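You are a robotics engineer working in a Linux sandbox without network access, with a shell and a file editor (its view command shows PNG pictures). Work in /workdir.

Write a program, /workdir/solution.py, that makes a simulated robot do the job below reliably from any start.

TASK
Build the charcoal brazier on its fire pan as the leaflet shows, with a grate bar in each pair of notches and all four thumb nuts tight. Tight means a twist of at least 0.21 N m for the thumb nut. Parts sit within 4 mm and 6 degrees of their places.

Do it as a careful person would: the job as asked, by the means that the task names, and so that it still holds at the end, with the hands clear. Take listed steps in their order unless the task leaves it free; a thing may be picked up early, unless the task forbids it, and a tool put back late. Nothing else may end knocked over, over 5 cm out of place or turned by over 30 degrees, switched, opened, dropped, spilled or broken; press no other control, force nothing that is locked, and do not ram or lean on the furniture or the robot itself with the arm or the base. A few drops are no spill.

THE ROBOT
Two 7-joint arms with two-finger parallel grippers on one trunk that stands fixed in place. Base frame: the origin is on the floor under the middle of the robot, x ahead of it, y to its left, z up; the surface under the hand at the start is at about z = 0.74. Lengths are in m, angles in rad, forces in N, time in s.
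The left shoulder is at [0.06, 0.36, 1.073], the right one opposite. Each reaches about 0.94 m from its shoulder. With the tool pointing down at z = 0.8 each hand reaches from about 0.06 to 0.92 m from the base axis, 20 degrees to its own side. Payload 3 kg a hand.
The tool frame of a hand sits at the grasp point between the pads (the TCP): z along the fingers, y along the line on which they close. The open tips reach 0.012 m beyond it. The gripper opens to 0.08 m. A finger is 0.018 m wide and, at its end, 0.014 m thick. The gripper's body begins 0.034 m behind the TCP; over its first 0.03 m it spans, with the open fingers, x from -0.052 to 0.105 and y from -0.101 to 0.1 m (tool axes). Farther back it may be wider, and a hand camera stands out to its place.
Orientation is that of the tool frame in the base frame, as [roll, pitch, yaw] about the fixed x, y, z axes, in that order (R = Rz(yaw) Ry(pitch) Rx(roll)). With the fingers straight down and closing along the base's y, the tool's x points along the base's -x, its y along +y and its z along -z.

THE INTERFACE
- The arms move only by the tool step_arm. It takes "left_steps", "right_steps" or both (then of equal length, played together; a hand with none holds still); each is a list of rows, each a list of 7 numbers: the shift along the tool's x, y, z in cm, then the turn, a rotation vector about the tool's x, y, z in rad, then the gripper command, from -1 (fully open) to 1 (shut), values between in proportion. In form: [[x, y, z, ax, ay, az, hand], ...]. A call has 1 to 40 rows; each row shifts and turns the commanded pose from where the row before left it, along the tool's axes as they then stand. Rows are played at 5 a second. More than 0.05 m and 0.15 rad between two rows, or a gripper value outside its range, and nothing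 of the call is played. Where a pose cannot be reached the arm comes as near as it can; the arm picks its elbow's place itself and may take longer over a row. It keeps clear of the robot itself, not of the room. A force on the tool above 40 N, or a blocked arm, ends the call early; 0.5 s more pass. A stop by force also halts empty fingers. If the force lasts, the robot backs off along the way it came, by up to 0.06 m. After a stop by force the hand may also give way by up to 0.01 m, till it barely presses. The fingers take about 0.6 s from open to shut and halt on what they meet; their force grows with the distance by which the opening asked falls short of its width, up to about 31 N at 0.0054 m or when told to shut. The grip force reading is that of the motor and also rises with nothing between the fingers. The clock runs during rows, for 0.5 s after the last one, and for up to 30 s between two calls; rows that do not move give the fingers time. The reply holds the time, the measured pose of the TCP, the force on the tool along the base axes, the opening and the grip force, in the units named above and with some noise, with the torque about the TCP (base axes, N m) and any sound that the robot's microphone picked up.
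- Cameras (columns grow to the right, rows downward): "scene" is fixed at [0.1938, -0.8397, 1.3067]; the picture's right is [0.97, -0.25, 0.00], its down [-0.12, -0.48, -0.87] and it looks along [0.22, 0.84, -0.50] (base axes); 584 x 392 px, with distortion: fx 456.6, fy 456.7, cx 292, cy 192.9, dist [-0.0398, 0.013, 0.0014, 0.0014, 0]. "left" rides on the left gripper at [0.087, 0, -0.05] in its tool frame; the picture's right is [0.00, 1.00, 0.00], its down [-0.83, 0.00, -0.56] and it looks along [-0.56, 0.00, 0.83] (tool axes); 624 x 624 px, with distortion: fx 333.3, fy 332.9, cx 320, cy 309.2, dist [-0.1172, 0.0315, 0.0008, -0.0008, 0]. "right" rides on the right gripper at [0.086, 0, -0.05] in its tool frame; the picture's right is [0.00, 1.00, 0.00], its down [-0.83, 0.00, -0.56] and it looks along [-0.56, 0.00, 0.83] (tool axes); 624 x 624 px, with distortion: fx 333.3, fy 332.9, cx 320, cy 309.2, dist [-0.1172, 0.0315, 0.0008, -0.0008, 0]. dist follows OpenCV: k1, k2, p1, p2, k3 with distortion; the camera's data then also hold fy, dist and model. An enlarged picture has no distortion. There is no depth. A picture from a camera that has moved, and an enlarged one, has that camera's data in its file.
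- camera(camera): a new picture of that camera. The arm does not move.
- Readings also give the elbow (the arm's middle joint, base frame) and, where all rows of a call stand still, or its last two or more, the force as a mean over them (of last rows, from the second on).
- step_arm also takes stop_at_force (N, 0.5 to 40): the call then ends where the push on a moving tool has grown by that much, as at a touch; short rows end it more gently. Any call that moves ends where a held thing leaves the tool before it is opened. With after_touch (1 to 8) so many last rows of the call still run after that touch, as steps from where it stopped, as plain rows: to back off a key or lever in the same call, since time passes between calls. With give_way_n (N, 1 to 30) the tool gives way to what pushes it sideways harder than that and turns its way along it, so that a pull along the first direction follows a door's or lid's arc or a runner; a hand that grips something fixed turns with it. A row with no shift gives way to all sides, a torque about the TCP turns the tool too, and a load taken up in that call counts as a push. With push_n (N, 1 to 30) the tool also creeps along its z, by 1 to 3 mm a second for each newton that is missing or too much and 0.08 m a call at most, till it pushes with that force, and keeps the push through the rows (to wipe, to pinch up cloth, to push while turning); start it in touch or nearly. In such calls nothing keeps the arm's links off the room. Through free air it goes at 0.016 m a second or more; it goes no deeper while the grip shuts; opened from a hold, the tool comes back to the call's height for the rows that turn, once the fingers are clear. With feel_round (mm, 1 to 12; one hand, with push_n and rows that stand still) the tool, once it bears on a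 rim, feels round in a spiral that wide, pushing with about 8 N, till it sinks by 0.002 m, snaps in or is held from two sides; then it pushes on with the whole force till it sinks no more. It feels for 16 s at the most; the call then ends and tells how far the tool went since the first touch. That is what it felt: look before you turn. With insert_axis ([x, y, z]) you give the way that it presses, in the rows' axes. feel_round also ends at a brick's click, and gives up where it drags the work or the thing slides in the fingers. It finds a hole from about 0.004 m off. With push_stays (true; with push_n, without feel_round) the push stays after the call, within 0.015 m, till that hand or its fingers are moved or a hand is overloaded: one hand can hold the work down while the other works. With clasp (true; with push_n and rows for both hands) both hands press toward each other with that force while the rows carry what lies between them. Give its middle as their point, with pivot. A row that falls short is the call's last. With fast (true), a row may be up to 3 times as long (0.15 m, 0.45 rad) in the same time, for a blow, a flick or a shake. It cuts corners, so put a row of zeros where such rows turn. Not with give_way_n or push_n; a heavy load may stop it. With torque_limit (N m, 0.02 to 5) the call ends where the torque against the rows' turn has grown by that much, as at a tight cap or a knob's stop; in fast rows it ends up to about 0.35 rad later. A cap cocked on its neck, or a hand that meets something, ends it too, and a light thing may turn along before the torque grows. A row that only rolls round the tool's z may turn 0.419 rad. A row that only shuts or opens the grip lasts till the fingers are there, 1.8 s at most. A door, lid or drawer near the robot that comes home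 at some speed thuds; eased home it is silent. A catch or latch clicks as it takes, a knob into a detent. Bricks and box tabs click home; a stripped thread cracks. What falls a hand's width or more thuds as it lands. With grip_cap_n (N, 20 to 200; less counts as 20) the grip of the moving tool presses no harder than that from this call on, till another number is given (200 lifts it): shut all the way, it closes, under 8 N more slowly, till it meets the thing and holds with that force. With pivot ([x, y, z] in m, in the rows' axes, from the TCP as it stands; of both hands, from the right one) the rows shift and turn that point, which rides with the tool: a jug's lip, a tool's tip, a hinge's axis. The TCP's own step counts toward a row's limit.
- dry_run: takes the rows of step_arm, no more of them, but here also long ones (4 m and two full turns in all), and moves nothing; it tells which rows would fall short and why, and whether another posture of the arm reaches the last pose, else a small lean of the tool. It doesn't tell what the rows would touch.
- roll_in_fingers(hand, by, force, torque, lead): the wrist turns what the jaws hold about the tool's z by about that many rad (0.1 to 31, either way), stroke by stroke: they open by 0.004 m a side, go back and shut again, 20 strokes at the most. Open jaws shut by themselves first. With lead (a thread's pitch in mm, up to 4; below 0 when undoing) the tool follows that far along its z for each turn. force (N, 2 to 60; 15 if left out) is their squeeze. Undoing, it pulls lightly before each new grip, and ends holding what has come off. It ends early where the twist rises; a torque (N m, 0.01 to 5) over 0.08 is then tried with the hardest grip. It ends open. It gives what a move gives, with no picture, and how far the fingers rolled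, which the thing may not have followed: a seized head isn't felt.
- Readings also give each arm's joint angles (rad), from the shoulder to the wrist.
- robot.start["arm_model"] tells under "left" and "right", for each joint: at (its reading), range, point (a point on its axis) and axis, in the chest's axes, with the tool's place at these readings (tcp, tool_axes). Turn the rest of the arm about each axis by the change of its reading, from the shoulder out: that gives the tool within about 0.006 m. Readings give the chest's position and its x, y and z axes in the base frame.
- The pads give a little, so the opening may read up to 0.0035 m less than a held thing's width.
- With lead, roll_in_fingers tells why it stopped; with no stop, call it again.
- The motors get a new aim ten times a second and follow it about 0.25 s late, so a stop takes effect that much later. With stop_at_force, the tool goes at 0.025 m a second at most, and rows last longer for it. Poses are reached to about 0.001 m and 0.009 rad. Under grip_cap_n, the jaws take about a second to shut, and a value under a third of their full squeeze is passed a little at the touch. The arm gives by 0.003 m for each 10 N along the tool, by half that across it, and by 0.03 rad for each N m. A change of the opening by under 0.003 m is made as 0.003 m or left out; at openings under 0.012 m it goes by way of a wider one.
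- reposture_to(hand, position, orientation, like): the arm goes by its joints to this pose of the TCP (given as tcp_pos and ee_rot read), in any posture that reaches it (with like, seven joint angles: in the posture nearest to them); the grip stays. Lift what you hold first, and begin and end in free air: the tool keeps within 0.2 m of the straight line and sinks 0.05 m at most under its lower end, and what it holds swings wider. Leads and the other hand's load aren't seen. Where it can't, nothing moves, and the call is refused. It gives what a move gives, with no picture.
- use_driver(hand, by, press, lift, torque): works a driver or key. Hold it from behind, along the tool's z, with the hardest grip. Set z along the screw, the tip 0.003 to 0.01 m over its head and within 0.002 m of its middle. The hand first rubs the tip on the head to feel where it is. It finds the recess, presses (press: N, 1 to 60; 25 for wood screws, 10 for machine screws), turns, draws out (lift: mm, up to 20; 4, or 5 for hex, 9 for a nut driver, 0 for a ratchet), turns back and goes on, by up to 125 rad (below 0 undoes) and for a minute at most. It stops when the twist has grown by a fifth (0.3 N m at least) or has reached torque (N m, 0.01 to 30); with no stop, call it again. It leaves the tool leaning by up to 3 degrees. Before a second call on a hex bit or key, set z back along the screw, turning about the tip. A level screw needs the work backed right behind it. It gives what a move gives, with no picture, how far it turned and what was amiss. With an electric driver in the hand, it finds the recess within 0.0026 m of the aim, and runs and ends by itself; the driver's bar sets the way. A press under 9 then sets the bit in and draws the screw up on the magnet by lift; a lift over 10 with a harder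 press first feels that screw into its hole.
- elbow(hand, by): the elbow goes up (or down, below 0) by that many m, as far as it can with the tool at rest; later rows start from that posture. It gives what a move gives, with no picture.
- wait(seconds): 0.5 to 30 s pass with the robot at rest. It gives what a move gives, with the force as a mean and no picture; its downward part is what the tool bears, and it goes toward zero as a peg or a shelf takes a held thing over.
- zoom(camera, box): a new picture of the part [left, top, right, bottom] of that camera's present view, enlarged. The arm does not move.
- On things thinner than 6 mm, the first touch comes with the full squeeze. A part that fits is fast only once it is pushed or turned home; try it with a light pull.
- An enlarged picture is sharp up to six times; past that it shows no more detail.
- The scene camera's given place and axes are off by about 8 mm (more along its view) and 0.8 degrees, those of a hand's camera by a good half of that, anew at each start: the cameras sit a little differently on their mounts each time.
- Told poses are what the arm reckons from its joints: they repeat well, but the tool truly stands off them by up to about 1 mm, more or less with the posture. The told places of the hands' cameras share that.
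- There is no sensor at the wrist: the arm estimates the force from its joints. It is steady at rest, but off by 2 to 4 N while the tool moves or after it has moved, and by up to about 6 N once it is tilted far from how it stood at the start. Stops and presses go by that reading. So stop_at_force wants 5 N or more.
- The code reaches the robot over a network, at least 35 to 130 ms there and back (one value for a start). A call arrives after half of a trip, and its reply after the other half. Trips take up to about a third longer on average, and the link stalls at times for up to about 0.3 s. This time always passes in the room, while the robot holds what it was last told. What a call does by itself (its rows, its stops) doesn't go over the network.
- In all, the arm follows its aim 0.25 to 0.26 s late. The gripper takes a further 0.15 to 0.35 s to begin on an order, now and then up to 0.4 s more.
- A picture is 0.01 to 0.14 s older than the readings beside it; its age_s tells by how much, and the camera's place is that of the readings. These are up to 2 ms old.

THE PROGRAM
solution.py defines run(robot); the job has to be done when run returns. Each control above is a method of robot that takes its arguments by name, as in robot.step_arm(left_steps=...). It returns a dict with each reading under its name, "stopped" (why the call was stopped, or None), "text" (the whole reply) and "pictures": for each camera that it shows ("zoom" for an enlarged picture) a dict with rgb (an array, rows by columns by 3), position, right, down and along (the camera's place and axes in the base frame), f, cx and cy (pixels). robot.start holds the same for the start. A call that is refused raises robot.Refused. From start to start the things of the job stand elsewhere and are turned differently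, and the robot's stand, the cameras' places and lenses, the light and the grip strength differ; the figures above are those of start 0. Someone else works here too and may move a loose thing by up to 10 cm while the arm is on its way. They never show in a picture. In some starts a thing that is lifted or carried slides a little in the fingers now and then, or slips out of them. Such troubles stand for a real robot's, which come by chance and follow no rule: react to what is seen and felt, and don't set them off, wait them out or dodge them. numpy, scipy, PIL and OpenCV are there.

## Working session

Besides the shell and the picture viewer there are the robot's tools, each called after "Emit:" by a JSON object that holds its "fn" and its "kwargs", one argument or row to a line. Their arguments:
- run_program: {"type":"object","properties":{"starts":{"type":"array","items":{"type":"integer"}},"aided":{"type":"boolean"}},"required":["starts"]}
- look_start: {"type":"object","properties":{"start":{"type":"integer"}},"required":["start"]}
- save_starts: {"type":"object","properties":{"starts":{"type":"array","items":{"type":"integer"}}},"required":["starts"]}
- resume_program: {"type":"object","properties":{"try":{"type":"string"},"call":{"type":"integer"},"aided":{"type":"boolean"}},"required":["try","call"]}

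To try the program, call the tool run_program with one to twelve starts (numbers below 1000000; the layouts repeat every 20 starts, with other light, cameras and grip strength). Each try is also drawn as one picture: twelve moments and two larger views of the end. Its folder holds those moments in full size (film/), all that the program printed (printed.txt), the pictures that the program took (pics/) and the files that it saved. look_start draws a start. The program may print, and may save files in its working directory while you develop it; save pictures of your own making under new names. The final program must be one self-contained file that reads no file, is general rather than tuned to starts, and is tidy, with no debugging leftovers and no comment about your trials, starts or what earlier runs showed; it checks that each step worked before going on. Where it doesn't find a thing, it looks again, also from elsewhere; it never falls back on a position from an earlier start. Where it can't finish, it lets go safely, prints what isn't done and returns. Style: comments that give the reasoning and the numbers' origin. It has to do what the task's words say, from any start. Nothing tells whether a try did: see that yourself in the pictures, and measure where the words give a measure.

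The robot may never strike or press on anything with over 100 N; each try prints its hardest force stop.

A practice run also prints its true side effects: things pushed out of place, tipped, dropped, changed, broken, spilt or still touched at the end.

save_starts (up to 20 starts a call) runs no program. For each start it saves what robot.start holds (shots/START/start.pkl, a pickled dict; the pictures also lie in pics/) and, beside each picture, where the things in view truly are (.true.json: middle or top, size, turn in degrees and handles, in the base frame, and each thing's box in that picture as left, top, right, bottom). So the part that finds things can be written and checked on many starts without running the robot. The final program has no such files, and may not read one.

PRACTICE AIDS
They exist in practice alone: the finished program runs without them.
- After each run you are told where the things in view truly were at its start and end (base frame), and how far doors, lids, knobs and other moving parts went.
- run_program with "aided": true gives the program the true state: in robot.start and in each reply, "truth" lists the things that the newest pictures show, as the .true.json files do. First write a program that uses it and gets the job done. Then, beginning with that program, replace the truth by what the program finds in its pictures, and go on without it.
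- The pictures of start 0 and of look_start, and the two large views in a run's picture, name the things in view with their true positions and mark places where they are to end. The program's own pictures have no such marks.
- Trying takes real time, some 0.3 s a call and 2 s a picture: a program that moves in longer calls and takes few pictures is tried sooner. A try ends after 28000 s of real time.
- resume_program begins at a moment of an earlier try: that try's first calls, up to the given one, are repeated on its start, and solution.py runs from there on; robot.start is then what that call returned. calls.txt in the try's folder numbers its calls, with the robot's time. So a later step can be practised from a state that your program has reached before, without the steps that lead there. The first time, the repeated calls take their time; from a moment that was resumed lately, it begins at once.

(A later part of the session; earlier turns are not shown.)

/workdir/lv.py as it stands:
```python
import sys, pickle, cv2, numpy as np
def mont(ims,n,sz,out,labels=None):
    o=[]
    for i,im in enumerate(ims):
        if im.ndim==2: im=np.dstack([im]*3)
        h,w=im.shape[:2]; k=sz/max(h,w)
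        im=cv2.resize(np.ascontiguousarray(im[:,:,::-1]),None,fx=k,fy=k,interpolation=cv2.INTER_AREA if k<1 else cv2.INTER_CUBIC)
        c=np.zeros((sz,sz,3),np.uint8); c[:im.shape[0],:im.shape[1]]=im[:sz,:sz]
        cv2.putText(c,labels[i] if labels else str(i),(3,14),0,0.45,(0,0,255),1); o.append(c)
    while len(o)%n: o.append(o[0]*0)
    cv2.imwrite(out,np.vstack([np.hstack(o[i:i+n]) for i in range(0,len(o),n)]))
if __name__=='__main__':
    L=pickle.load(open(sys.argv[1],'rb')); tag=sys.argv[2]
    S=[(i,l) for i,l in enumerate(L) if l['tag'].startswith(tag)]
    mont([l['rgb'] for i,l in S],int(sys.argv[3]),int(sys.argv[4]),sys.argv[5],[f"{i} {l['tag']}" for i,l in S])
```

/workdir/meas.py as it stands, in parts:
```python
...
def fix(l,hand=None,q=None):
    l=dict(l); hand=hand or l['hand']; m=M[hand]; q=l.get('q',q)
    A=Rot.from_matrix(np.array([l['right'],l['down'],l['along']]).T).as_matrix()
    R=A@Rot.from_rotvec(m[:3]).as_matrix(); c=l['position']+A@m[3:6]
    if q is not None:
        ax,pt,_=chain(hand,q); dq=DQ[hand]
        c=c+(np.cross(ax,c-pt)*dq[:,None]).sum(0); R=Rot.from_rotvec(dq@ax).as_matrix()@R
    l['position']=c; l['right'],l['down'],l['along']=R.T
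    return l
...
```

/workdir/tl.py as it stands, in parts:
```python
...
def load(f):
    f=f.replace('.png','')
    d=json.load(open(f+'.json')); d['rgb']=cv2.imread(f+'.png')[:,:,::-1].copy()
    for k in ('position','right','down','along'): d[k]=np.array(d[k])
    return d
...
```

View /workdir/tmp/a.png

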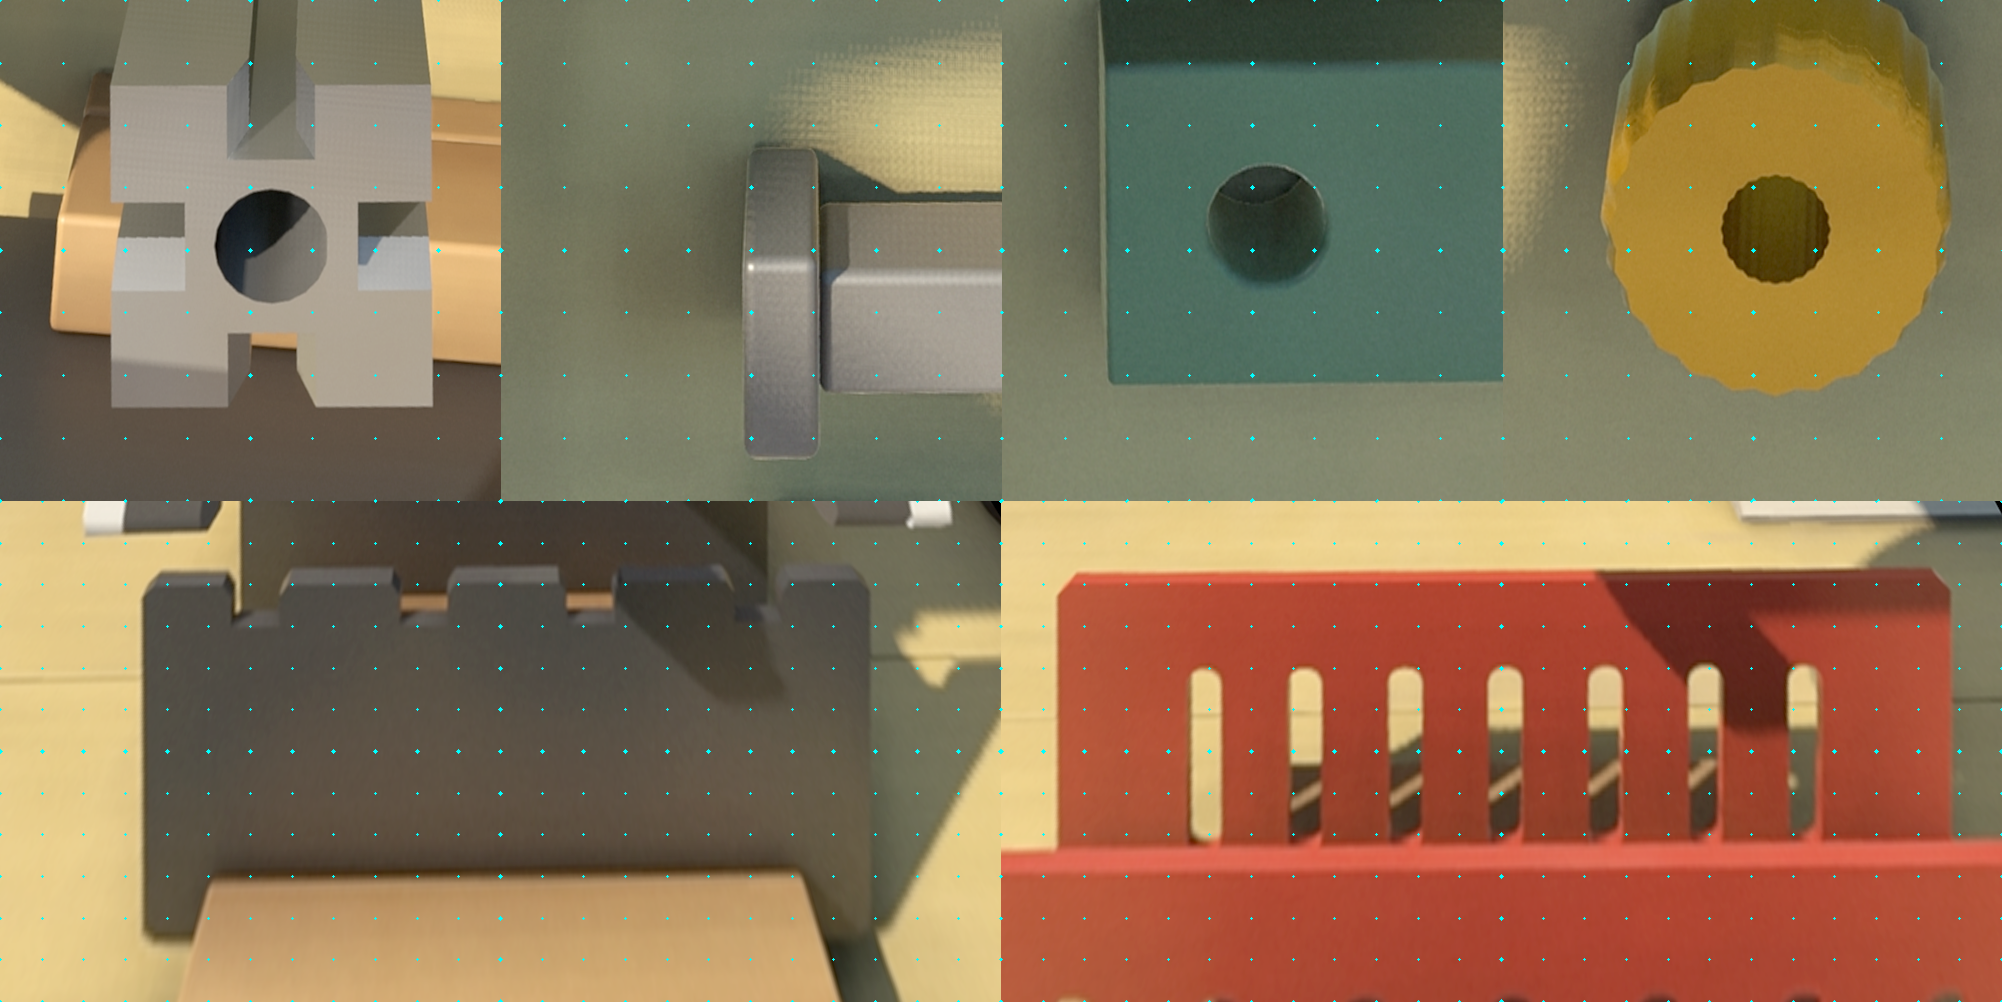

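```bash
cd /workdir; df -h . | tail -1; mkdir -p src; cat > src/a_base.py <<'EOF'
"""Build the charcoal brazier on its fire pan, in the order of the leaflet.

The hand cameras are first calibrated on the pan's four studs. Each part is then found by
matching its edges, gripped where the hand has room, measured in the fingers, lowered into
its place under a force limit, and looked at again before the next one is fetched.

Lengths are in m, angles in rad. A pose is a 4 x 4 matrix. A part's frame lies in its middle,
x along it and z up. The hand's frame is the tool's, turned over so that z points to the wrist.
"""
import itertools

import cv2
import numpy as np
from scipy.optimize import least_squares
from scipy.spatial.transform import Rotation

MM = 0.001
TABLE_Z = 0.74


class Trouble(Exception):
    """A step did not work out; the text says how."""


# ---------------------------------------------------------------- geometry

def pose(x=0.0, y=0.0, z=0.0, yaw=0.0, tilt=0.0, lean=0.0):
    """Turned by yaw about z, then by tilt about the new y, then by lean about the new x."""
    T = np.eye(4)
    T[:3, :3] = Rotation.from_euler("ZYX", [yaw, tilt, lean]).as_matrix()
    T[:3, 3] = x, y, z
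    return T


def angles(T):
    return Rotation.from_matrix(T[:3, :3]).as_euler("ZYX")


def yaw_of(T):
    return np.arctan2(T[1, 0], T[0, 0])


def wrap(angle, period=2 * np.pi):
    return (angle + period / 2) % period - period / 2


def inv(T):
    return np.linalg.inv(T)


def apply(T, points):
    return np.asarray(points) @ T[:3, :3].T + T[:3, 3]


def shift(T, offset):
    """The pose moved along the base axes."""
    return pose(*offset) @ T


def nudge(step):
    """The pose (or stack of poses) for [shift, rotation vector]."""
    step = np.asarray(step, float)
    T = np.zeros(step.shape[:-1] + (4, 4))
    T[..., :3, :3] = Rotation.from_rotvec(step[..., 3:]).as_matrix()
    T[..., :3, 3], T[..., 3, 3] = step[..., :3], 1
    return T


def apart(A, B):
    """Distance and angle between two poses."""
    return np.linalg.norm(A[:3, 3] - B[:3, 3]), Rotation.from_matrix(A[:3, :3].T @ B[:3, :3]).magnitude()


def box(x, y, z):
    """Lower and upper corner, from ranges in mm; one number stands for plus and minus it."""
    return np.array([(-r, r) if np.isscalar(r) else sorted(r) for r in (x, y, z)], float).T * MM


def box_distance(points, bounds):
    """Signed distance of points from a box."""
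    out = np.maximum(bounds[0] - points, points - bounds[1])
    return np.linalg.norm(np.maximum(out, 0), axis=-1) + np.minimum(out.max(axis=-1), 0)


def box_hides(points, eye, bounds):
    """Which points the box hides from the eye. It is shrunk so as to spare its own surface."""
    ray = eye - points
    ray = np.where(np.abs(ray) < 1e-9, 1e-9, ray)
    a, b = (bounds[0] + 0.2 * MM - points) / ray, (bounds[1] - 0.2 * MM - points) / ray
    return np.maximum(np.minimum(a, b).max(axis=-1), 0) < np.minimum(np.maximum(a, b).min(axis=-1), 1)


def box_skin(bounds, gap=6 * MM):
    """Points all over the surface of a box."""
    axes = [np.linspace(lo, hi, int((hi - lo) / gap) + 2) for lo, hi in bounds.T]
    grid = np.stack(np.meshgrid(*axes), -1).reshape(-1, 3)
    return grid[box_distance(grid, bounds) > -1e-9]


# ---------------------------------------------------------------- the parts' shapes

def line(corners, gap, closed=True):
    """Samples [point, tangent] along a polyline given in mm."""
    corners = np.array(corners, float)
    rows = []
    for a, b in zip(corners, np.roll(corners, -1, 0) if closed else corners[1:]):
        length = np.linalg.norm(b - a)
        count = max(1, round(length / gap))
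        rows += [np.r_[(a + (b - a) * (i + 0.5) / count) * MM, (b - a) / length] for i in range(count)]
    return np.array(rows)


def ring(radius, z, count, x=0.0):
    """Samples [point, tangent] round a level circle given in mm."""
    t = np.linspace(0, 2 * np.pi, count, endpoint=False)
    return np.c_[(x + radius * np.cos(t)) * MM, radius * np.sin(t) * MM, np.full(count, z * MM),
                 -np.sin(t), np.cos(t), np.zeros(count)]


def oblong(x0, x1, y, z, gap):
    return line([(x0, -y, z), (x1, -y, z), (x1, y, z), (x0, y, z)], gap)


def box_edges(x0, x1, y, z, gap):
    uprights = [line([(u, v, -z), (u, v, z)], gap, False) for u in (x0, x1) for v in (-y, y)]
    return np.vstack([oblong(x0, x1, y, z, gap), oblong(x0, x1, y, -z, gap)] + uprights)


class Shape:
    """What is known of a kind of thing: its sharp edges, its bulk as boxes, and the turn about
    z after which it looks the same. A round thing has a drum (radius, bottom, top in mm),
    whose outline depends on where it is seen from."""

    def __init__(self, name, edges, boxes, period, drum=None):
        self.name, self.edges, self.boxes = name, np.vstack(edges), boxes
        self.period, self.drum = period, drum
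        self.half = np.abs(boxes).max(axis=(0, 1))
        self.skin = np.vstack([box_skin(b) for b in boxes])
        if drum:
            self.skin = self.skin[np.hypot(*self.skin[:, :2].T) < 1.15 * drum[0] * MM]

    def seen_from(self, eye):
        """The edge samples that the thing does not itself hide from an eye in its own frame."""
        if self.drum:
            radius, bottom, top = self.drum
            side = np.array([-eye[1], eye[0]]) / np.hypot(*eye[:2]) * radius
            foot = ring(radius, bottom, 32)
            flanks = [line([(*u, bottom), (*u, top)], 2.5, False) for u in (side, -side)]
            return np.vstack([self.edges, foot[foot[:, :2] @ eye[:2] > (radius * MM) ** 2]] + flanks)
        hidden = np.any([box_hides(self.edges[:, :3], eye, b) for b in self.boxes], axis=0)
        return self.edges[~hidden]


def post_shape():
    """26 mm square, 90 mm tall, bore 9 mm. Each face has a groove 6 mm deep and 3.7 mm wide,
    which flares to 7 mm at the top."""
    face = [line([(13, -13, 45), (13, -3.5, 45), (7, -3.5, 45), (7, 3.5, 45), (13, 3.5, 45), (13, 13, 45)], 2, False),
            line([(13, -13, 45), (13, -13, -45), (13, -1.85, -45), (13, -1.85, 41)], 6, False),
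            line([(13, 13, -45), (13, 1.85, -45), (13, 1.85, 41)], 6, False)]
    face = np.vstack(face)
    turns = [pose(yaw=i * np.pi / 2)[:3, :3] for i in range(4)]
    faces = [np.c_[face[:, :3] @ R.T, face[:, 3:] @ R.T] for R in turns]
    return Shape("post", faces + [ring(4.5, 45, 16)], [box(13, 13, 45)], np.pi / 2)


def plate_shape(name, half, notches=(), vents=()):
    """3 mm sheet, 86 mm tall, corners cut by 4 mm. Notches are 11 mm wide and 10.5 mm deep and
    flare by 2 mm; vents are 8 mm wide."""
    top = [(-half, 39), (4 - half, 43)]
    for x in notches:
        top += [(x - 7.5, 43), (x - 5.5, 40), (x - 5.5, 32.5), (x + 5.5, 32.5), (x + 5.5, 40), (x + 7.5, 43)]
    top += [(half - 4, 43), (half, 39)]
    outline = top + [(half, -39), (half - 4, -43), (4 - half, -43), (-half, -39)]
    edges = [line([(x, y, z) for x, z in outline], 4) for y in (-1.5, 1.5)]
    edges += [line([(x, -1.5, z), (x, 1.5, z)], 1, False) for x, z in top]
    edges += [line([(x + u, y, -17), (x + u, y, 17)], 11, False) for x in vents for u in (-4, 4) for y in (-1.5, 1.5)]
    ends = [-half] + [x + u for x in notches for u in (-5.5, 5.5)] + [half]
    teeth = [box(span, 1.5, (32, 43)) for span in zip(ends[::2], ends[1::2])]
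    return Shape(name, edges, [box(half, 1.5, (-43, 32.5))] + teeth, np.pi)


# All sizes were measured in pictures of the parts, rectified with a calibrated camera.
NOTCHES = (-60, -20, 20, 60)
POST = post_shape()
WIND = plate_shape("vented wind plate", 107, vents=range(-72, 73, 24))
SIDE = plate_shape("notched side plate", 87, notches=NOTCHES)
BAR = Shape("grate bar", [box_edges(-118, 118, 5, 5, 6), box_edges(-124, -118, 8, 8, 3), box_edges(118, 124, 8, 8, 3)],
            [box(118, 5, 5), box((-124, -118), 8, 8), box((118, 124), 8, 8)], np.pi)
RAIL = Shape("top rail", [box_edges(-108, 108, 13, 4, 5), ring(4.7, 4, 16, -95), ring(4.7, 4, 16, 95)],
             [box(108, 13, 4)], np.pi)
NUT = Shape("thumb nut", [ring(12.9, 7, 40), ring(4.3, 7, 24)], [box(13, 13, 7)], 0, drum=(12.9, -7, 7))
# A stud's frame lies in its tip: a flat of 6 mm, chamfered to 8 mm, then the bright thread.
STUD = Shape("stud", [ring(3, 0, 40), ring(4, -1, 16)], [box(4, 4, (-114, 0))], 0, drum=(4, -14, -1))
# The pan's frame lies on the table under its middle, y along its longer side.
PAN = Shape("fire pan", [oblong(-114, 114, 134, 31, 6)], [box(114, 134, (0, 23))]
            + [box((s * 110, s * 114), 134, (0, 31)) for s in (-1, 1)]
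            + [box(114, (s * 130, s * 134), (0, 31)) for s in (-1, 1)], np.pi)
STUD_XY = np.array([(-95, -115), (-95, 115), (95, -115), (95, 115)]) * MM
STUD_TOP = 137 * MM
PAN_FLOOR = 23 * MM


class Thing:
    """A shape at a pose in the base frame."""

    def __init__(self, shape, T):
        self.shape, self.T = shape, T

    @property
    def at(self):
        return self.T[:3, 3]

    def hides(self, points, eye):
        back = inv(self.T)
        points, eye = apply(back, points), apply(back, eye)
        return np.any([box_hides(points, eye, b) for b in self.shape.boxes], axis=0)

    def distance(self, points):
        points = apply(inv(self.T), points)
        return np.min([box_distance(points, b) for b in self.shape.boxes], axis=0)


def studs_of(pan):
    return [Thing(STUD, pan.T @ pose(x, y, STUD_TOP)) for x, y in STUD_XY]


def hand_boxes(opening):
    """The hand in its own frame, after the robot's description: the fingers (which thicken
    toward their roots), the body, the camera and the wrist."""
    inner = opening / MM / 2
    fingers = [box(width, (s * inner, s * (inner + thick)), z) for s in (-1, 1)
               for width, thick, z in ((9, 14, (-12, 8)), (10, 21, (8, 20)), (11, 27, (20, 34)))]
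    return fingers + [box(33, 102, (34, 105)), box((-105, -33), 22, (34, 105)), box(52, 52, (85, 260))]
EOF
cat > src/b_vision.py <<'EOF'


# ---------------------------------------------------------------- seeing

def edge_field(rgb, blur):
    """The direction of the edges in a picture as (cos, sin) of the doubled angle. Taken from
    the logarithm of the colours and saturating at a step of some 10 %, it is nearly the same
    in sun and shade, and it averages to zero over grain."""
    image = np.log(cv2.GaussianBlur(rgb.astype(np.float32), (0, 0), blur) + 20)
    gx, gy = cv2.Sobel(image, -1, 1, 0) / 8, cv2.Sobel(image, -1, 0, 1) / 8
    xx, yy, xy = (gx * gx).sum(2), (gy * gy).sum(2), (gx * gy).sum(2)
    return np.dstack([xx - yy, 2 * xy]) / (xx + yy + (0.04 / max(blur, 1)) ** 2)[..., None]


def doubled(tangents):
    """What edge_field shows on an edge that runs along these directions of the picture."""
    u, v = tangents[..., 0], tangents[..., 1]
    return np.stack([v * v - u * u, -2 * u * v], -1) / (u * u + v * v + 1e-12)[..., None]


def sample(image, uv):
    uv = np.clip(uv, -9, 9999).astype(np.float32)
    return cv2.remap(image, uv[..., 0], uv[..., 1], cv2.INTER_LINEAR, borderMode=cv2.BORDER_REPLICATE)


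class View:
    """A picture of a hand's camera, with where the camera truly was."""

    def __init__(self, picture, arm):
        self.rgb, self.arm = picture["rgb"], arm
        self.f = np.array([picture["f"], picture.get("fy", picture["f"])])
        self.centre = np.array([picture["cx"], picture["cy"]])
        self.dist = picture.get("dist")
        self.told = np.eye(4)
        axes = np.array([picture[key] for key in ("right", "down", "along")]).T
        self.told[:3, :3], self.told[:3, 3] = Rotation.from_matrix(axes).as_matrix(), picture["position"]
        self.told_hand, self.joint_axes, self.opening = arm.told, arm.joint_axes(), arm.opening
        self.fields = {}
        self.correct(arm.errors)

    def correct(self, errors):
        """Apply a calibration: six errors of the camera's mount, seven of the joints' zeros."""
        arm_error = nudge(errors[6:] @ self.joint_axes)
        self.T, self.hand = arm_error @ self.told @ nudge(errors[:6]), arm_error @ self.told_hand
        self.eye = self.T[:3, 3]

    def project(self, points):
        local = (points - self.eye) @ self.T[:3, :3]
        depth = np.maximum(local[..., 2], 1e-3)
        x, y = np.clip(local[..., 0] / depth, -2, 2), np.clip(local[..., 1] / depth, -2, 2)
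        if self.dist is not None:
            k1, k2, p1, p2, k3 = self.dist
            r2 = x * x + y * y
            k = 1 + r2 * (k1 + r2 * (k2 + r2 * k3))
            x, y = (x * k + 2 * p1 * x * y + p2 * (r2 + 2 * x * x),
                    y * k + p1 * (r2 + 2 * y * y) + 2 * p2 * x * y)
        return np.stack([x, y], -1) * self.f + self.centre

    def scale(self, points):
        """Pixels to the metre at these points."""
        return self.f[0] / np.maximum((points - self.eye) @ self.T[:3, 2], 1e-3)

    def shows(self, points, screens=()):
        """Which points lie in the picture, hidden neither by the hand nor by the screens."""
        uv = self.project(points)
        seen = np.all((uv > 4) & (uv < np.array(self.rgb.shape[1::-1]) - 5), axis=-1)
        back = inv(self.hand)
        local, eye = apply(back, points), apply(back, self.eye)
        for bounds in hand_boxes(self.opening)[:7]:
            seen &= ~box_hides(local, eye, bounds + [[-MM], [MM]])
        for thing in screens:
            seen &= ~thing.hides(points, self.eye)
        return seen

    def field(self, blur):
        blur = 2 ** (round(2 * np.log2(max(blur, 0.7))) / 2)
        if blur not in self.fields:
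            self.fields[blur] = edge_field(self.rgb, blur)
        return self.fields[blur]

    def edges_of(self, shape, T, screens=()):
        """The edge samples of a thing that this picture should show, in the thing's frame."""
        edges = shape.seen_from(apply(inv(T), self.eye))
        return edges[self.shows(apply(T, edges[:, :3]), screens)]

    def trace(self, edges, poses):
        """Where edge samples fall in the picture, and their directions there, for a stack of poses."""
        R, p = np.swapaxes(poses[..., :3, :3], -1, -2), poses[..., None, :3, 3]
        points = edges[:, :3] @ R + p
        uv = self.project(points)
        return uv, self.project(points + edges[:, 3:] @ R * 1e-4) - uv

    def agreement(self, edges, poses, blur):
        """For each pose and sample: 1 where the picture has an edge that way, about 0 by chance."""
        uv, along = self.trace(edges, poses)
        field = self.field(blur * np.median(self.scale(apply(poses[0], edges[:, :3]))))
        return (sample(field, uv) * doubled(along)).sum(-1)

    def nearest_edges(self, edges, T, reach):
        """For each sample the strongest edge within reach across it: its pixel, normal and weight."""
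        uv, along = self.trace(edges, T)
        normal = along[:, ::-1] * [1, -1] / (np.linalg.norm(along, axis=1)[:, None] + 1e-12)
        span = np.maximum(reach * self.scale(apply(T, edges[:, :3])), 1.5)
        steps = np.linspace(-1.2, 1.2, 25)
        image = np.log(cv2.GaussianBlur(self.rgb.astype(np.float32), (0, 0), max(0.7, np.median(span) / 8)) + 20)
        profile = sample(image, uv[:, None] + normal[:, None] * (span[:, None] * steps)[..., None])
        slope = np.linalg.norm(profile[:, 2:] - profile[:, :-2], axis=2)
        best = (np.sqrt(slope) * np.exp(-0.5 * steps[1:-1] ** 2)).argmax(1).clip(2, 20)
        around = best[:, None] + np.arange(-2, 3)
        peak = np.take_along_axis(slope, around, 1) ** 2 + 1e-12
        offset = (peak * steps[1:-1][around]).sum(1) / peak.sum(1) * span
        return uv + normal * offset[:, None], normal, np.minimum(np.sqrt(peak.sum(1)) / 0.08, 1)


def fit(views, shape, T, freedom, screens=(), about=None, step=MM):
    """Fit a thing's edges to pictures. freedom gives how far it may be off in each of x, y, z
    and the turns about them, in the frame about (its own, if none is given). A grid search
    with that step finds the place, least squares on the edges refines it. Returns the pose
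    and how well its edges agree with the pictures, from about 0 to 1."""
    about = T if about is None else about
    inside, freedom = inv(about) @ T, np.array(freedom, float)
    free = np.flatnonzero(freedom)
    lever = np.linalg.norm(apply(inside, shape.edges[:, :3]), axis=1).mean()
    unit = np.r_[np.ones(3), np.full(3, 1 / lever)]

    def posed(x):
        full = np.zeros(np.shape(x)[:-1] + (6,))
        full[..., free] = x * unit[free]
        return about @ nudge(full) @ inside

    def visible(at):
        pairs = [(view, view.edges_of(shape, at, screens)) for view in views]
        return [(view, edges) for view, edges in pairs if len(edges) >= 8]

    x, span = np.zeros(len(free)), freedom[free] / unit[free]
    while True:
        # Where the grid would be too large, a coarser one is searched first.
        coarse = max(step, (np.prod(2 * span + step) / 6000) ** (1 / len(free)))
        counts = np.ceil(span / coarse)
        grid = x + np.array(list(itertools.product(*[np.arange(-n, n + 1) for n in counts]))) * coarse
        pairs = visible(posed(x))
        if not pairs:
            return T, 0.0
        poses = posed(grid)
        thin = 1 + sum(len(edges) for _, edges in pairs) // 250
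        x = grid[sum(view.agreement(edges[::thin], poses, coarse / 2).sum(1) for view, edges in pairs).argmax()]
        if coarse <= step:
            break
        span = np.minimum(span, 2 * coarse)

    for reach in (1.5 * step, step, 0.6 * step):
        at = posed(x)
        found = [(view, edges, *view.nearest_edges(edges, at, reach), view.scale(apply(at, edges[:, :3])))
                 for view, edges in visible(at)]

        def misfit(trial, start=x, found=found):
            trial_pose = posed(trial)
            rows = [((view.project(apply(trial_pose, edges[:, :3])) - pixel) * normal).sum(1) * weight / scale
                    for view, edges, pixel, normal, weight, scale in found]
            return np.concatenate(rows + [0.2 * (trial - start)]) / reach

        x = least_squares(misfit, x, loss="cauchy", f_scale=0.25, x_scale=MM, max_nfev=12).x
    return posed(x), score(views, shape, posed(x), screens, step / 3)


def score(views, shape, T, screens=(), blur=MM / 3):
    """How well the pictures agree with a thing at that pose, from about 0 to 1."""
    pairs = [(view, view.edges_of(shape, T, screens)) for view in views]
    marks = [view.agreement(edges, T[None], blur)[0] for view, edges in pairs if len(edges) >= 8]
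    return float(np.concatenate(marks).mean()) if marks else 0.0


class Plan:
    """Pictures rectified onto a level plane and merged. Edges that truly lie at that height
    fall together, all others fade."""

    def __init__(self, views, z, low, high, pixel):
        self.low, self.pixel = np.array(low, float), pixel
        xs, ys = np.arange(low[0], high[0], pixel), np.arange(low[1], high[1], pixel)
        points = np.dstack(np.meshgrid(xs, ys) + (np.full((len(ys), len(xs)), z),))
        self.field, total = np.zeros(points.shape[:2] + (2,), np.float32), np.full(points.shape[:2], 1e-3, np.float32)
        for view in views:
            sparse = points[::4, ::4]
            rays = sparse - view.eye
            # Steep, near views show the most.
            weight = view.shows(sparse) * (rays[..., 2] / np.linalg.norm(rays, axis=2)) ** 4
            weight = cv2.resize(cv2.erode(weight.astype(np.float32), np.ones((3, 3))), points.shape[1::-1])
            blur = max(0.01, 0.4 * pixel * view.f[0] / (view.eye[2] - z) - 0.4)
            flat = sample(cv2.GaussianBlur(view.rgb, (0, 0), blur), view.project(points))
            self.field += edge_field(flat, 0.7) * weight[..., None]
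            total += weight
        self.field /= total[..., None]

    def matches(self, edges, yaws, count, spacing):
        """The best places for a level outline, as (x, y, yaw), no two within spacing."""
        best, best_yaw = np.full(self.field.shape[:2], -1.0), np.zeros(self.field.shape[:2])
        for yaw in yaws:
            R = pose(yaw=yaw)[:2, :2]
            spots = edges[:, :2] @ R.T / self.pixel
            middle = np.ceil(np.abs(spots).max(0)).astype(int) + 1
            corner, rest = np.floor(spots).astype(int) + middle, spots % 1
            kernel = np.zeros((*(2 * middle[::-1] + 1), 2), np.float32)
            for du, dv in itertools.product((0, 1), repeat=2):
                share = np.abs(1 - du - rest[:, 0]) * np.abs(1 - dv - rest[:, 1]) / len(edges)
                np.add.at(kernel, (corner[:, 1] + dv, corner[:, 0] + du), doubled(edges[:, 3:5] @ R.T) * share[:, None])
            match = sum(cv2.filter2D(self.field[..., i], -1, kernel[..., i], borderType=cv2.BORDER_CONSTANT) for i in (0, 1))
            best_yaw[match > best] = yaw
            best = np.maximum(best, match)
        places = []
        for _ in range(count):
            v, u = np.unravel_index(best.argmax(), best.shape)
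            places.append((*(self.low + np.array([u, v]) * self.pixel), best_yaw[v, u], best[v, u]))
            spread = pose(yaw=best_yaw[v, u])[:2, :2] @ (np.array([[1, 1, -1, -1], [1, -1, -1, 1]]) * np.c_[spacing])
            cv2.fillConvexPoly(best, np.round(spread.T / self.pixel + [u, v]).astype(np.int32), -1.0)
        return places
EOF
cat > dev.py <<'EOF'
import glob, pickle, numpy as np, cv2, sys
np.set_printoptions(precision=4, suppress=True, linewidth=200)
exec(''.join(open(f).read() for f in sorted(glob.glob('src/[a-y]_*.py'))), globals())
from lv import mont
FLIPD=np.diag([-1.,1,-1])
class FakeArm:
    def __init__(s,l,errors=None):
        s.told=np.eye(4); s.told[:3,:3]=l['R']@FLIPD; s.told[:3,3]=l['p']; s.opening=l['w']; s.errors=np.zeros(13) if errors is None else errors
    def joint_axes(s): return np.zeros((7,6))
def draw(view,things,screens=(),col=(0,255,255),im=None):
    im=((view.rgb/255.)**0.75*255).astype(np.uint8) if im is None else im
    for t in things:
        e=view.edges_of(t.shape,t.T,[s for s in screens if s is not t])
        for u,v in view.project(apply(t.T,e[:,:3])): cv2.circle(im,(int(u*16),int(v*16)),12,col,-1,cv2.LINE_AA,4)
    return im
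EOF
python3 - <<'EOF'
from dev import *
import time
ims=[]
for s in range(10):
    LOG,truth,_=pickle.load(open(f'runs/006_start{s}/log.pkl','rb'))
    l=LOG[1]; v=View(l,FakeArm(l)); t=time.time()
    P=Plan([v],TABLE_Z+0.031,(0.15,-0.3),(0.8,0.5),0.003)
    m=P.matches(PAN.edges,np.radians(np.arange(-90,90,2)),2,(0.05,0.05))
    x,y,yaw,sc=m[0]
    T,q=fit([v],PAN,pose(x,y,TABLE_Z,yaw),[0.006,0.006,0.015,0,0,0.03],step=0.002)
    print(s,np.round(m,3).tolist(),T[:3,3],np.degrees(yaw_of(T)).round(1),round(q,2),len(truth),round(time.time()-t,1))
    ims.append(draw(v,[Thing(PAN,T)]+studs_of(Thing(PAN,T))))
mont(ims,4,480,'tmp/a.png')
EOF
```

```text
/dev/vda        252G  1.8G   80G   3% /Traceback (most recent call last):
  File "<stdin>", line 8, in <module>
  File "<string>", line 446, in matches
ValueError: operands could not be broadcast together with shapes (2,4) (1,2) 
```

View /workdir/tmp/a.png

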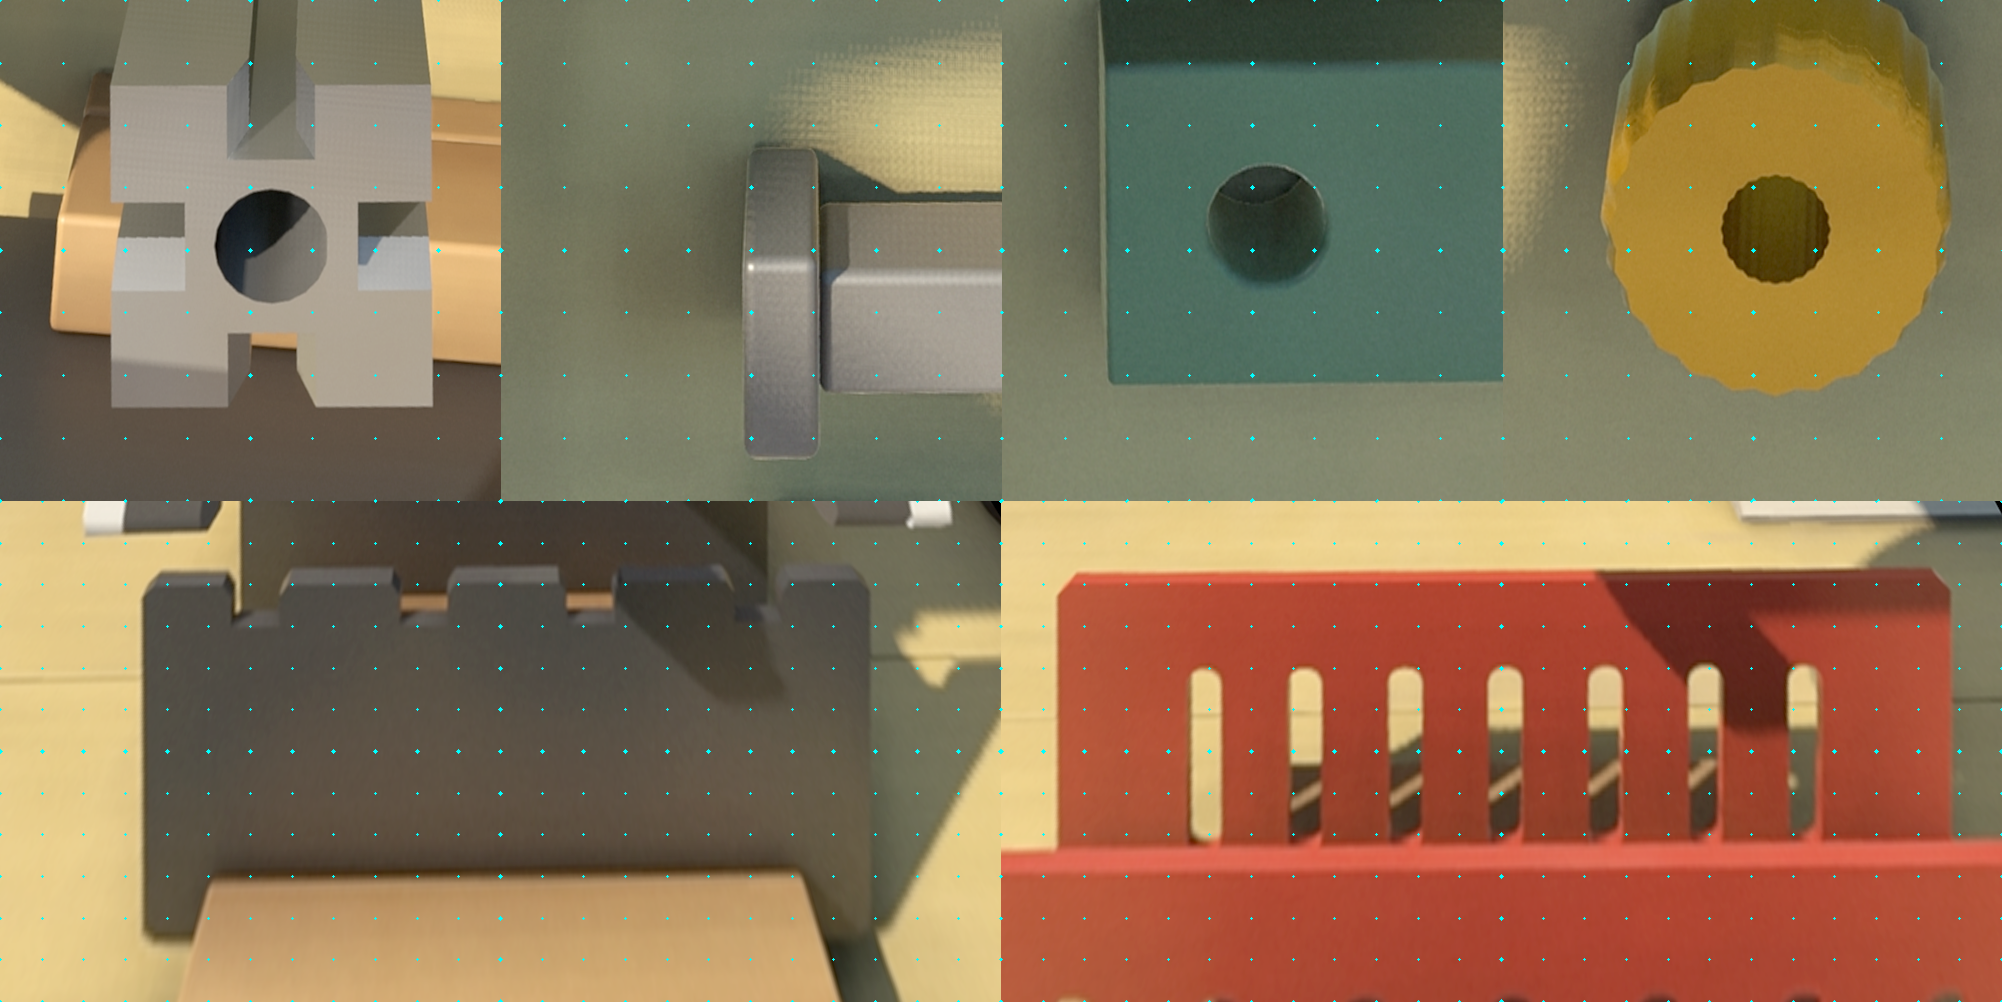

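```bash
cd /workdir; sed -i 's/\* np.c_\[spacing\])/* np.array(spacing)[:, None])/' src/b_vision.py; cat > t_pan.py <<'EOF'
from dev import *
import time
ims=[]
for s in range(10):
    LOG,truth,_=pickle.load(open(f'runs/006_start{s}/log.pkl','rb'))
    l=LOG[1]; v=View(l,FakeArm(l)); t=time.time()
    P=Plan([v],TABLE_Z+0.031,(0.15,-0.3),(0.8,0.5),0.003)
    m=P.matches(PAN.edges,np.radians(np.arange(-90,90,2)),2,(0.05,0.05))
    x,y,yaw,sc=m[0]
    T,q=fit([v],PAN,pose(x,y,TABLE_Z,yaw),[0.006,0.006,0.015,0,0,0.03],step=0.002)
    print(s,np.round(m,3).tolist(),T[:3,3],np.degrees(yaw_of(T)).round(1),round(q,2),len(truth),round(time.time()-t,1))
    ims.append(draw(v,[Thing(PAN,T)]+studs_of(Thing(PAN,T))))
mont(ims,5,360,'tmp/a.png')
EOF
python3 t_pan.py
```

```text
0 [[0.396, 0.066, 0.0, 0.819], [0.306, 0.066, 0.0, 0.478]] [0.3962 0.0593 0.7327] 0.6 0.81 16 0.8
1 [[0.45, 0.117, 0.0, 0.827], [0.54, 0.117, -1.536, 0.463]] [0.4568 0.1101 0.7257] 0.2 0.91 17 0.6
2 [[0.501, 0.006, 0.0, 0.74], [0.507, 0.276, 0.0, 0.555]] [0.5022 0.0063 0.7439] 0.6 0.84 16 0.6
3 [[0.456, 0.051, 0.0, 0.766], [0.459, 0.342, 0.035, 0.45]] [0.4523 0.0507 0.7419] -0.1 0.78 16 0.6
4 [[0.399, 0.162, 0.0, 0.878], [0.402, 0.108, 0.0, 0.438]] [0.398  0.1584 0.7412] 0.0 0.85 16 0.7
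5 [[0.495, 0.057, 0.0, 0.748], [0.474, 0.324, 0.0, 0.542]] [0.4986 0.0546 0.7328] 0.3 0.7 16 0.6
6 [[0.393, -0.036, 0.0, 0.729], [0.3, -0.021, -0.105, 0.488]] [ 0.3957 -0.0332  0.7259] -0.6 0.76 16 0.6
7 [[0.45, 0.102, 0.0, 0.912], [0.354, 0.372, 0.0, 0.541]] [0.45   0.1023 0.7413] -0.1 0.91 16 0.6
8 [[0.501, -0.003, 0.0, 0.751], [0.393, -0.003, 0.0, 0.492]] [ 0.4992 -0.0023  0.745 ] 0.1 0.86 16 0.7
9 [[0.45, 0.012, 0.0, 0.839], [0.444, 0.312, 0.035, 0.495]] [0.452  0.0083 0.7323] 0.5 0.9 16 0.6
```

```bash
cd /workdir; cat > src/c_arm.py <<'EOF'


# ---------------------------------------------------------------- moving

OVER = np.diag([-1.0, 1.0, -1.0])  # from the tool's axes to the hand's and back
OPEN = 0.08
CAMERA = pose(-0.087, 0, 0.05)  # the camera's place on the hand


class Arm:
    """One arm. Its poses are the hand's true ones, as far as the calibration tells them."""

    def __init__(self, robot, side):
        self.robot, self.side = robot, side
        self.sign = 1 if side == "left" else -1
        self.model = robot.start["arm_model"][side]
        self.chest = np.array(robot.start["chest position"])
        self.shoulder = self.chest + self.model["point"][0]
        self.errors = np.zeros(13)
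        self.held = None  # the shape in the fingers and its pose in the hand's frame
        self.read(robot.start)
        self.asked = min(self.opening, OPEN)

    def read(self, reply):
        self.told = np.eye(4)
        self.told[:3, :3] = Rotation.from_euler("xyz", reply[self.side + "_ee_rot"]).as_matrix() @ OVER
        self.told[:3, 3] = reply[self.side + "_tcp_pos"]
        self.joints = np.array(reply[self.side + "_joint angles"])
        self.opening = reply[self.side + "_width"]
        self.force = np.array(reply[self.side + "_contact_force"])
        self.torque = np.array(reply[self.side + "_ft_torque"])
        return reply

    def joint_axes(self):
        """For each joint, the [shift, turn] in the base frame that one radian of it gives the hand."""
        T, twists = pose(*self.chest), []
        for axis, point, turn in zip(self.model["axis"], self.model["point"], self.joints - self.model["at"]):
            direction = T[:3, :3] @ axis
            twists.append(np.r_[np.cross(apply(T, point), direction), direction])
            T = T @ pose(*point) @ nudge(np.r_[0, 0, 0, np.array(axis) * turn]) @ inv(pose(*point))
        return np.array(twists)

    @property
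    def T(self):
        return nudge(self.errors[6:] @ self.joint_axes()) @ self.told

    def wrist_roll(self, T):
        """The last joint's angle from the middle of its range, roughly, for a hand that points down."""
        bearing = np.arctan2(*(T[:3, 3] - self.shoulder)[1::-1])
        return wrap(self.sign * (yaw_of(T) - bearing) - np.mean(self.model["range"][6]))

    def between(self, A, B, stride, swing=0.14):
        """Poses from A to B, A left out. The yaw goes the way round that the wrist allows."""
        turn = angles(B) - angles(A)
        rolled = self.sign * (self.wrist_roll(B) - self.wrist_roll(A))
        turn[0] = rolled + wrap(turn[0] - rolled)
        count = int(max(np.linalg.norm(B[:3, 3] - A[:3, 3]) / stride, np.abs(turn).sum() / swing)) + 1
        return [pose(*(A[:3, 3] + (B[:3, 3] - A[:3, 3]) * k), *(angles(A) + turn * k))
                for k in np.arange(1, count + 1) / count]

    def rows(self, targets, stride, swing=0.14):
        poses = [self.T]
        for target in targets:
            poses += self.between(poses[-1], target, stride, swing)
        steps = [inv(A) @ B for A, B in zip(poses, poses[1:])]
        return [[*(OVER @ S[:3, 3] * 100), *(OVER @ Rotation.from_matrix(S[:3, :3]).as_rotvec()), self.command()]
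                for S in steps]

    def command(self):
        return 1 - 2 * self.asked / OPEN

    def play(self, rows, **options):
        """Play rows; returns why they were stopped, or None."""
        for first in range(0, len(rows), 40):
            chunk = [[float(value) for value in row] for row in rows[first:first + 40]]
            reply = self.read(self.robot.step_arm(**{self.side + "_steps": chunk}, **options))
            if reply["stopped"]:
                return reply["stopped"]
        return None

    def still(self, count):
        return [[0, 0, 0, 0, 0, 0, self.command()]] * count

    def move(self, *targets, stride=0.04, **options):
        # The row at rest lets the arm catch up, so that a picture taken next fits the readings.
        return self.play(self.rows(targets, stride) + self.still(1), **options)

    def settle(self, target):
        """The joints' friction leaves the hand up to 1 mm off; a second try takes most of that out."""
        stopped = None
        for _ in range(4):
            distance, angle = apart(self.T, target)
            if stopped or (distance < 0.3 * MM and angle < 0.003):
                break
            stopped = self.move(target, stride=0.02)
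        return stopped

    def reaches(self, *targets):
        rows = [[float(value) for value in row] for row in self.rows(targets, 0.3, 0.8)]
        return "every row is in reach" in self.robot.dry_run(**{self.side + "_steps": rows})["text"]

    def grip(self, opening):
        self.asked = opening
        return self.play(self.still(3))

    def look(self):
        return View(self.robot.camera(camera=self.side)["pictures"][self.side], self)

    def zoom(self, view, points, margin):
        """An enlarged picture of some points and a margin round them, from a view just taken."""
        points = np.reshape(points, (-1, 3))
        size = view.rgb.shape[0]
        uv = view.project(points).clip(0, size)
        # Past six times there is no more detail.
        half = np.clip(np.ptp(uv, axis=0).max() / 2 + margin * view.scale(points).max(), size / 12, size / 2)
        middle = ((uv.min(0) + uv.max(0)) / 2).clip(half, size - half)
        frame = [int(value) for value in (*(middle - half), *(middle + half))]
        return View(self.robot.zoom(camera=self.side, box=frame)["pictures"]["zoom"], self)


def viewpoint(target, distance, yaw=0.0, tilt=0.0, lean=0.0, up=0.2):
    """The hand's pose that has the target at a distance before the camera, a little above the
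    picture's middle, where the fingers do not hide it. The camera looks 0.6 rad off the tool's z."""
    turned = pose(0, 0, 0, yaw, tilt, lean)
    sight = turned[:3, :3] @ [np.sin(0.6 - up), 0, -np.cos(0.6 - up)]
    return shift(turned, np.asarray(target) - distance * sight) @ inv(CAMERA)


def calibrate(arm, pan, sightings):
    """Solve for the errors of the arm's camera and joints, and for the pan's place, such that
    the stud tips fall on the pixels where they were seen. Returns each sighting's misfit."""
    spread = np.r_[np.full(3, 6 * MM), np.full(3, 0.01), np.full(7, 0.002), 0.05, 0.05, STUD_SPREAD, 0.2]
    start = pan.T

    def misfit(x):
        x = x * spread
        pan.T = pose(start[0, 3] + x[13], start[1, 3] + x[14], TABLE_Z + x[15], yaw_of(start) + x[16])
        tips = [stud.at for stud in studs_of(pan)]
        rows = []
        for view, index, pixel in sightings:
            view.correct(x[:13])
            rows.append((view.project(tips[index]) - pixel) / view.scale(tips[index]))
        return np.array(rows)

    def cost(x):
        # A sighting is good to about 0.15 mm; one that is far off is a false match and counts little.
        rows = misfit(x) / (0.15 * MM)
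        size = np.linalg.norm(rows, axis=1, keepdims=True) + 1e-9
        return np.r_[(rows / size * np.sqrt(2 * soft ** 2 * (np.hypot(1, size / soft) - 1))).ravel(), x]

    x = np.r_[arm.errors, 0, 0, 0, 0] / spread
    for soft in (10, 1):
        x = least_squares(cost, x, max_nfev=25).x
    arm.errors = (x * spread)[:13]
    return np.linalg.norm(misfit(x), axis=1)
STUD_SPREAD = 0.01
EOF
cat > src/z_test.py <<'EOF'

import pickle, time
np.set_printoptions(precision=4, suppress=True, linewidth=200)
def dump(view): return dict(view.__dict__, arm=view.arm.side, fields={})
def run(robot):
    L, R = Arm(robot,'left'), Arm(robot,'right')
    out={'survey':[], 'cal':{}, 'model':robot.start['arm_model']}
    def park(a): a.move(pose(0.38, a.sign*0.58, 1.12))
    for a in (L,R): a.move(pose(*a.T[:2,3],1.12))
    park(R)
    L.move(viewpoint((0.45,0.08,TABLE_Z),0.48,tilt=-0.2))
    v=L.look()
    x,y,yaw,sc=Plan([v],TABLE_Z+0.031,(0.15,-0.3),(0.8,0.5),0.003).matches(PAN.edges,np.radians(np.arange(-90,90,2)),1,(0.05,0.05))[0]
    T,q=fit([v],PAN,pose(x,y,TABLE_Z,yaw),[0.006,0.006,0.015,0,0,0.03],step=0.002)
    pan=Thing(PAN,pose(T[0,3],T[1,3],TABLE_Z,yaw_of(T)))
    for a in (L,R):
        s=-a.sign; sight=[]; t0=time.time()
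        mid=pan.at+[0,0,STUD_TOP]
        st=studs_of(pan)
        plan=[(mid,0.27,0,-0.35,0,range(4)),(mid,0.27,s*np.pi/2,-0.35,0,range(4)),(mid,0.27,s*np.pi,-0.35,0,range(4)),(mid,0.27,s*np.pi/2,0.15,0.0,range(4)),(mid,0.27,0,0.15,0,range(4))]
        plan+=[(st[i].at,0.14,s*yw,0,0,[i]) for i,yw in ((0,0),(1,np.pi/2),(3,np.pi),(2,np.pi/2))]
        for tgt,d,yaw,tilt,lean,ids in plan:
            H=viewpoint(tgt,d,yaw,tilt,lean,up=0.2 if d>0.2 else 0.05)
            if not a.reaches(H): print('no reach',H[:3,3]); continue
            print(a.side,H[:3,3],a.move(H),a.joints, end=' ')
            v=a.look()
            for i in ids:
                stud=studs_of(pan)[i]
                if not v.shows(stud.at): print('hid',end=' '); continue
                z=a.zoom(v,stud.at,0.02)
                r=0.016 if len(sight)<8 else 0.008
                T,q=fit([z],STUD,stud.T,[r,r,0,0,0,0],step=0.4*MM)
                print(round(q,2),end=' ')
                if q>0.4: sight.append((z,i,z.project(T[:3,3])))
            print()
            res=calibrate(a,pan,sight)
        print(a.side,'err',a.errors*1000,'pan',pan.at,yaw_of(pan.T),'res',np.round(res*1000,2),time.time()-t0)
        out['cal'][a.side]=([(dump(z),i,p) for z,i,p in sight],a.errors,pan.T)
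        pan.T[2,3]=TABLE_Z
        a.move(pose(*a.T[:2,3],1.1,yaw_of(a.T)))
        for x,y in (((0.60,0.2),(0.36,0.2),(0.36,0.5),(0.62,0.5)) if a is L else ((0.58,-0.08),(0.36,-0.08),(0.36,-0.38),(0.58,-0.38))):
            a.move(pose(x+0.066,y,1.10,0,0.33)); out['survey'].append(dump(a.look()))
        park(a)
    out['truth']=robot.start.get('truth')
    pickle.dump(out,open('log.pkl','wb'))
EOF
python3 - <<'EOF'
from dev import *
# which sign of tilt makes the camera look steeper?
for t in (-0.33,0.33): print(t, pose(tilt=t)[:3,:3]@[np.sin(.6),0,-np.cos(.6)], viewpoint((0.45,0.1,0.877),0.27,0,t)[:3,3])
EOF
```

```text
-0.33 [ 0.8016  0.     -0.5978] [0.3685 0.1    1.0591]
0.33 [ 0.2667  0.     -0.9638] [0.4972 0.1    1.0708]
```

```bash
cd /workdir; sed -i -e 's/,-0.35,0,range/,0.35,0,range/g' -e 's/,0.15,0.0,range/,-0.1,0.0,range/' -e 's/(mid,0.27,0,0.15,0/(mid,0.27,0,-0.1,0/' -e 's/tilt=-0.2/tilt=0.2/' src/z_test.py; cat > build.sh <<'EOF'
#!/bin/bash
cd /workdir; cat src/[a-y]_*.py $1 > solution.py; python3 -c "import ast;ast.parse(open('solution.py').read())"; wc -l solution.py
EOF
chmod +x build.sh; ./build.sh src/z_test.py
```

```text
649 solution.py
```

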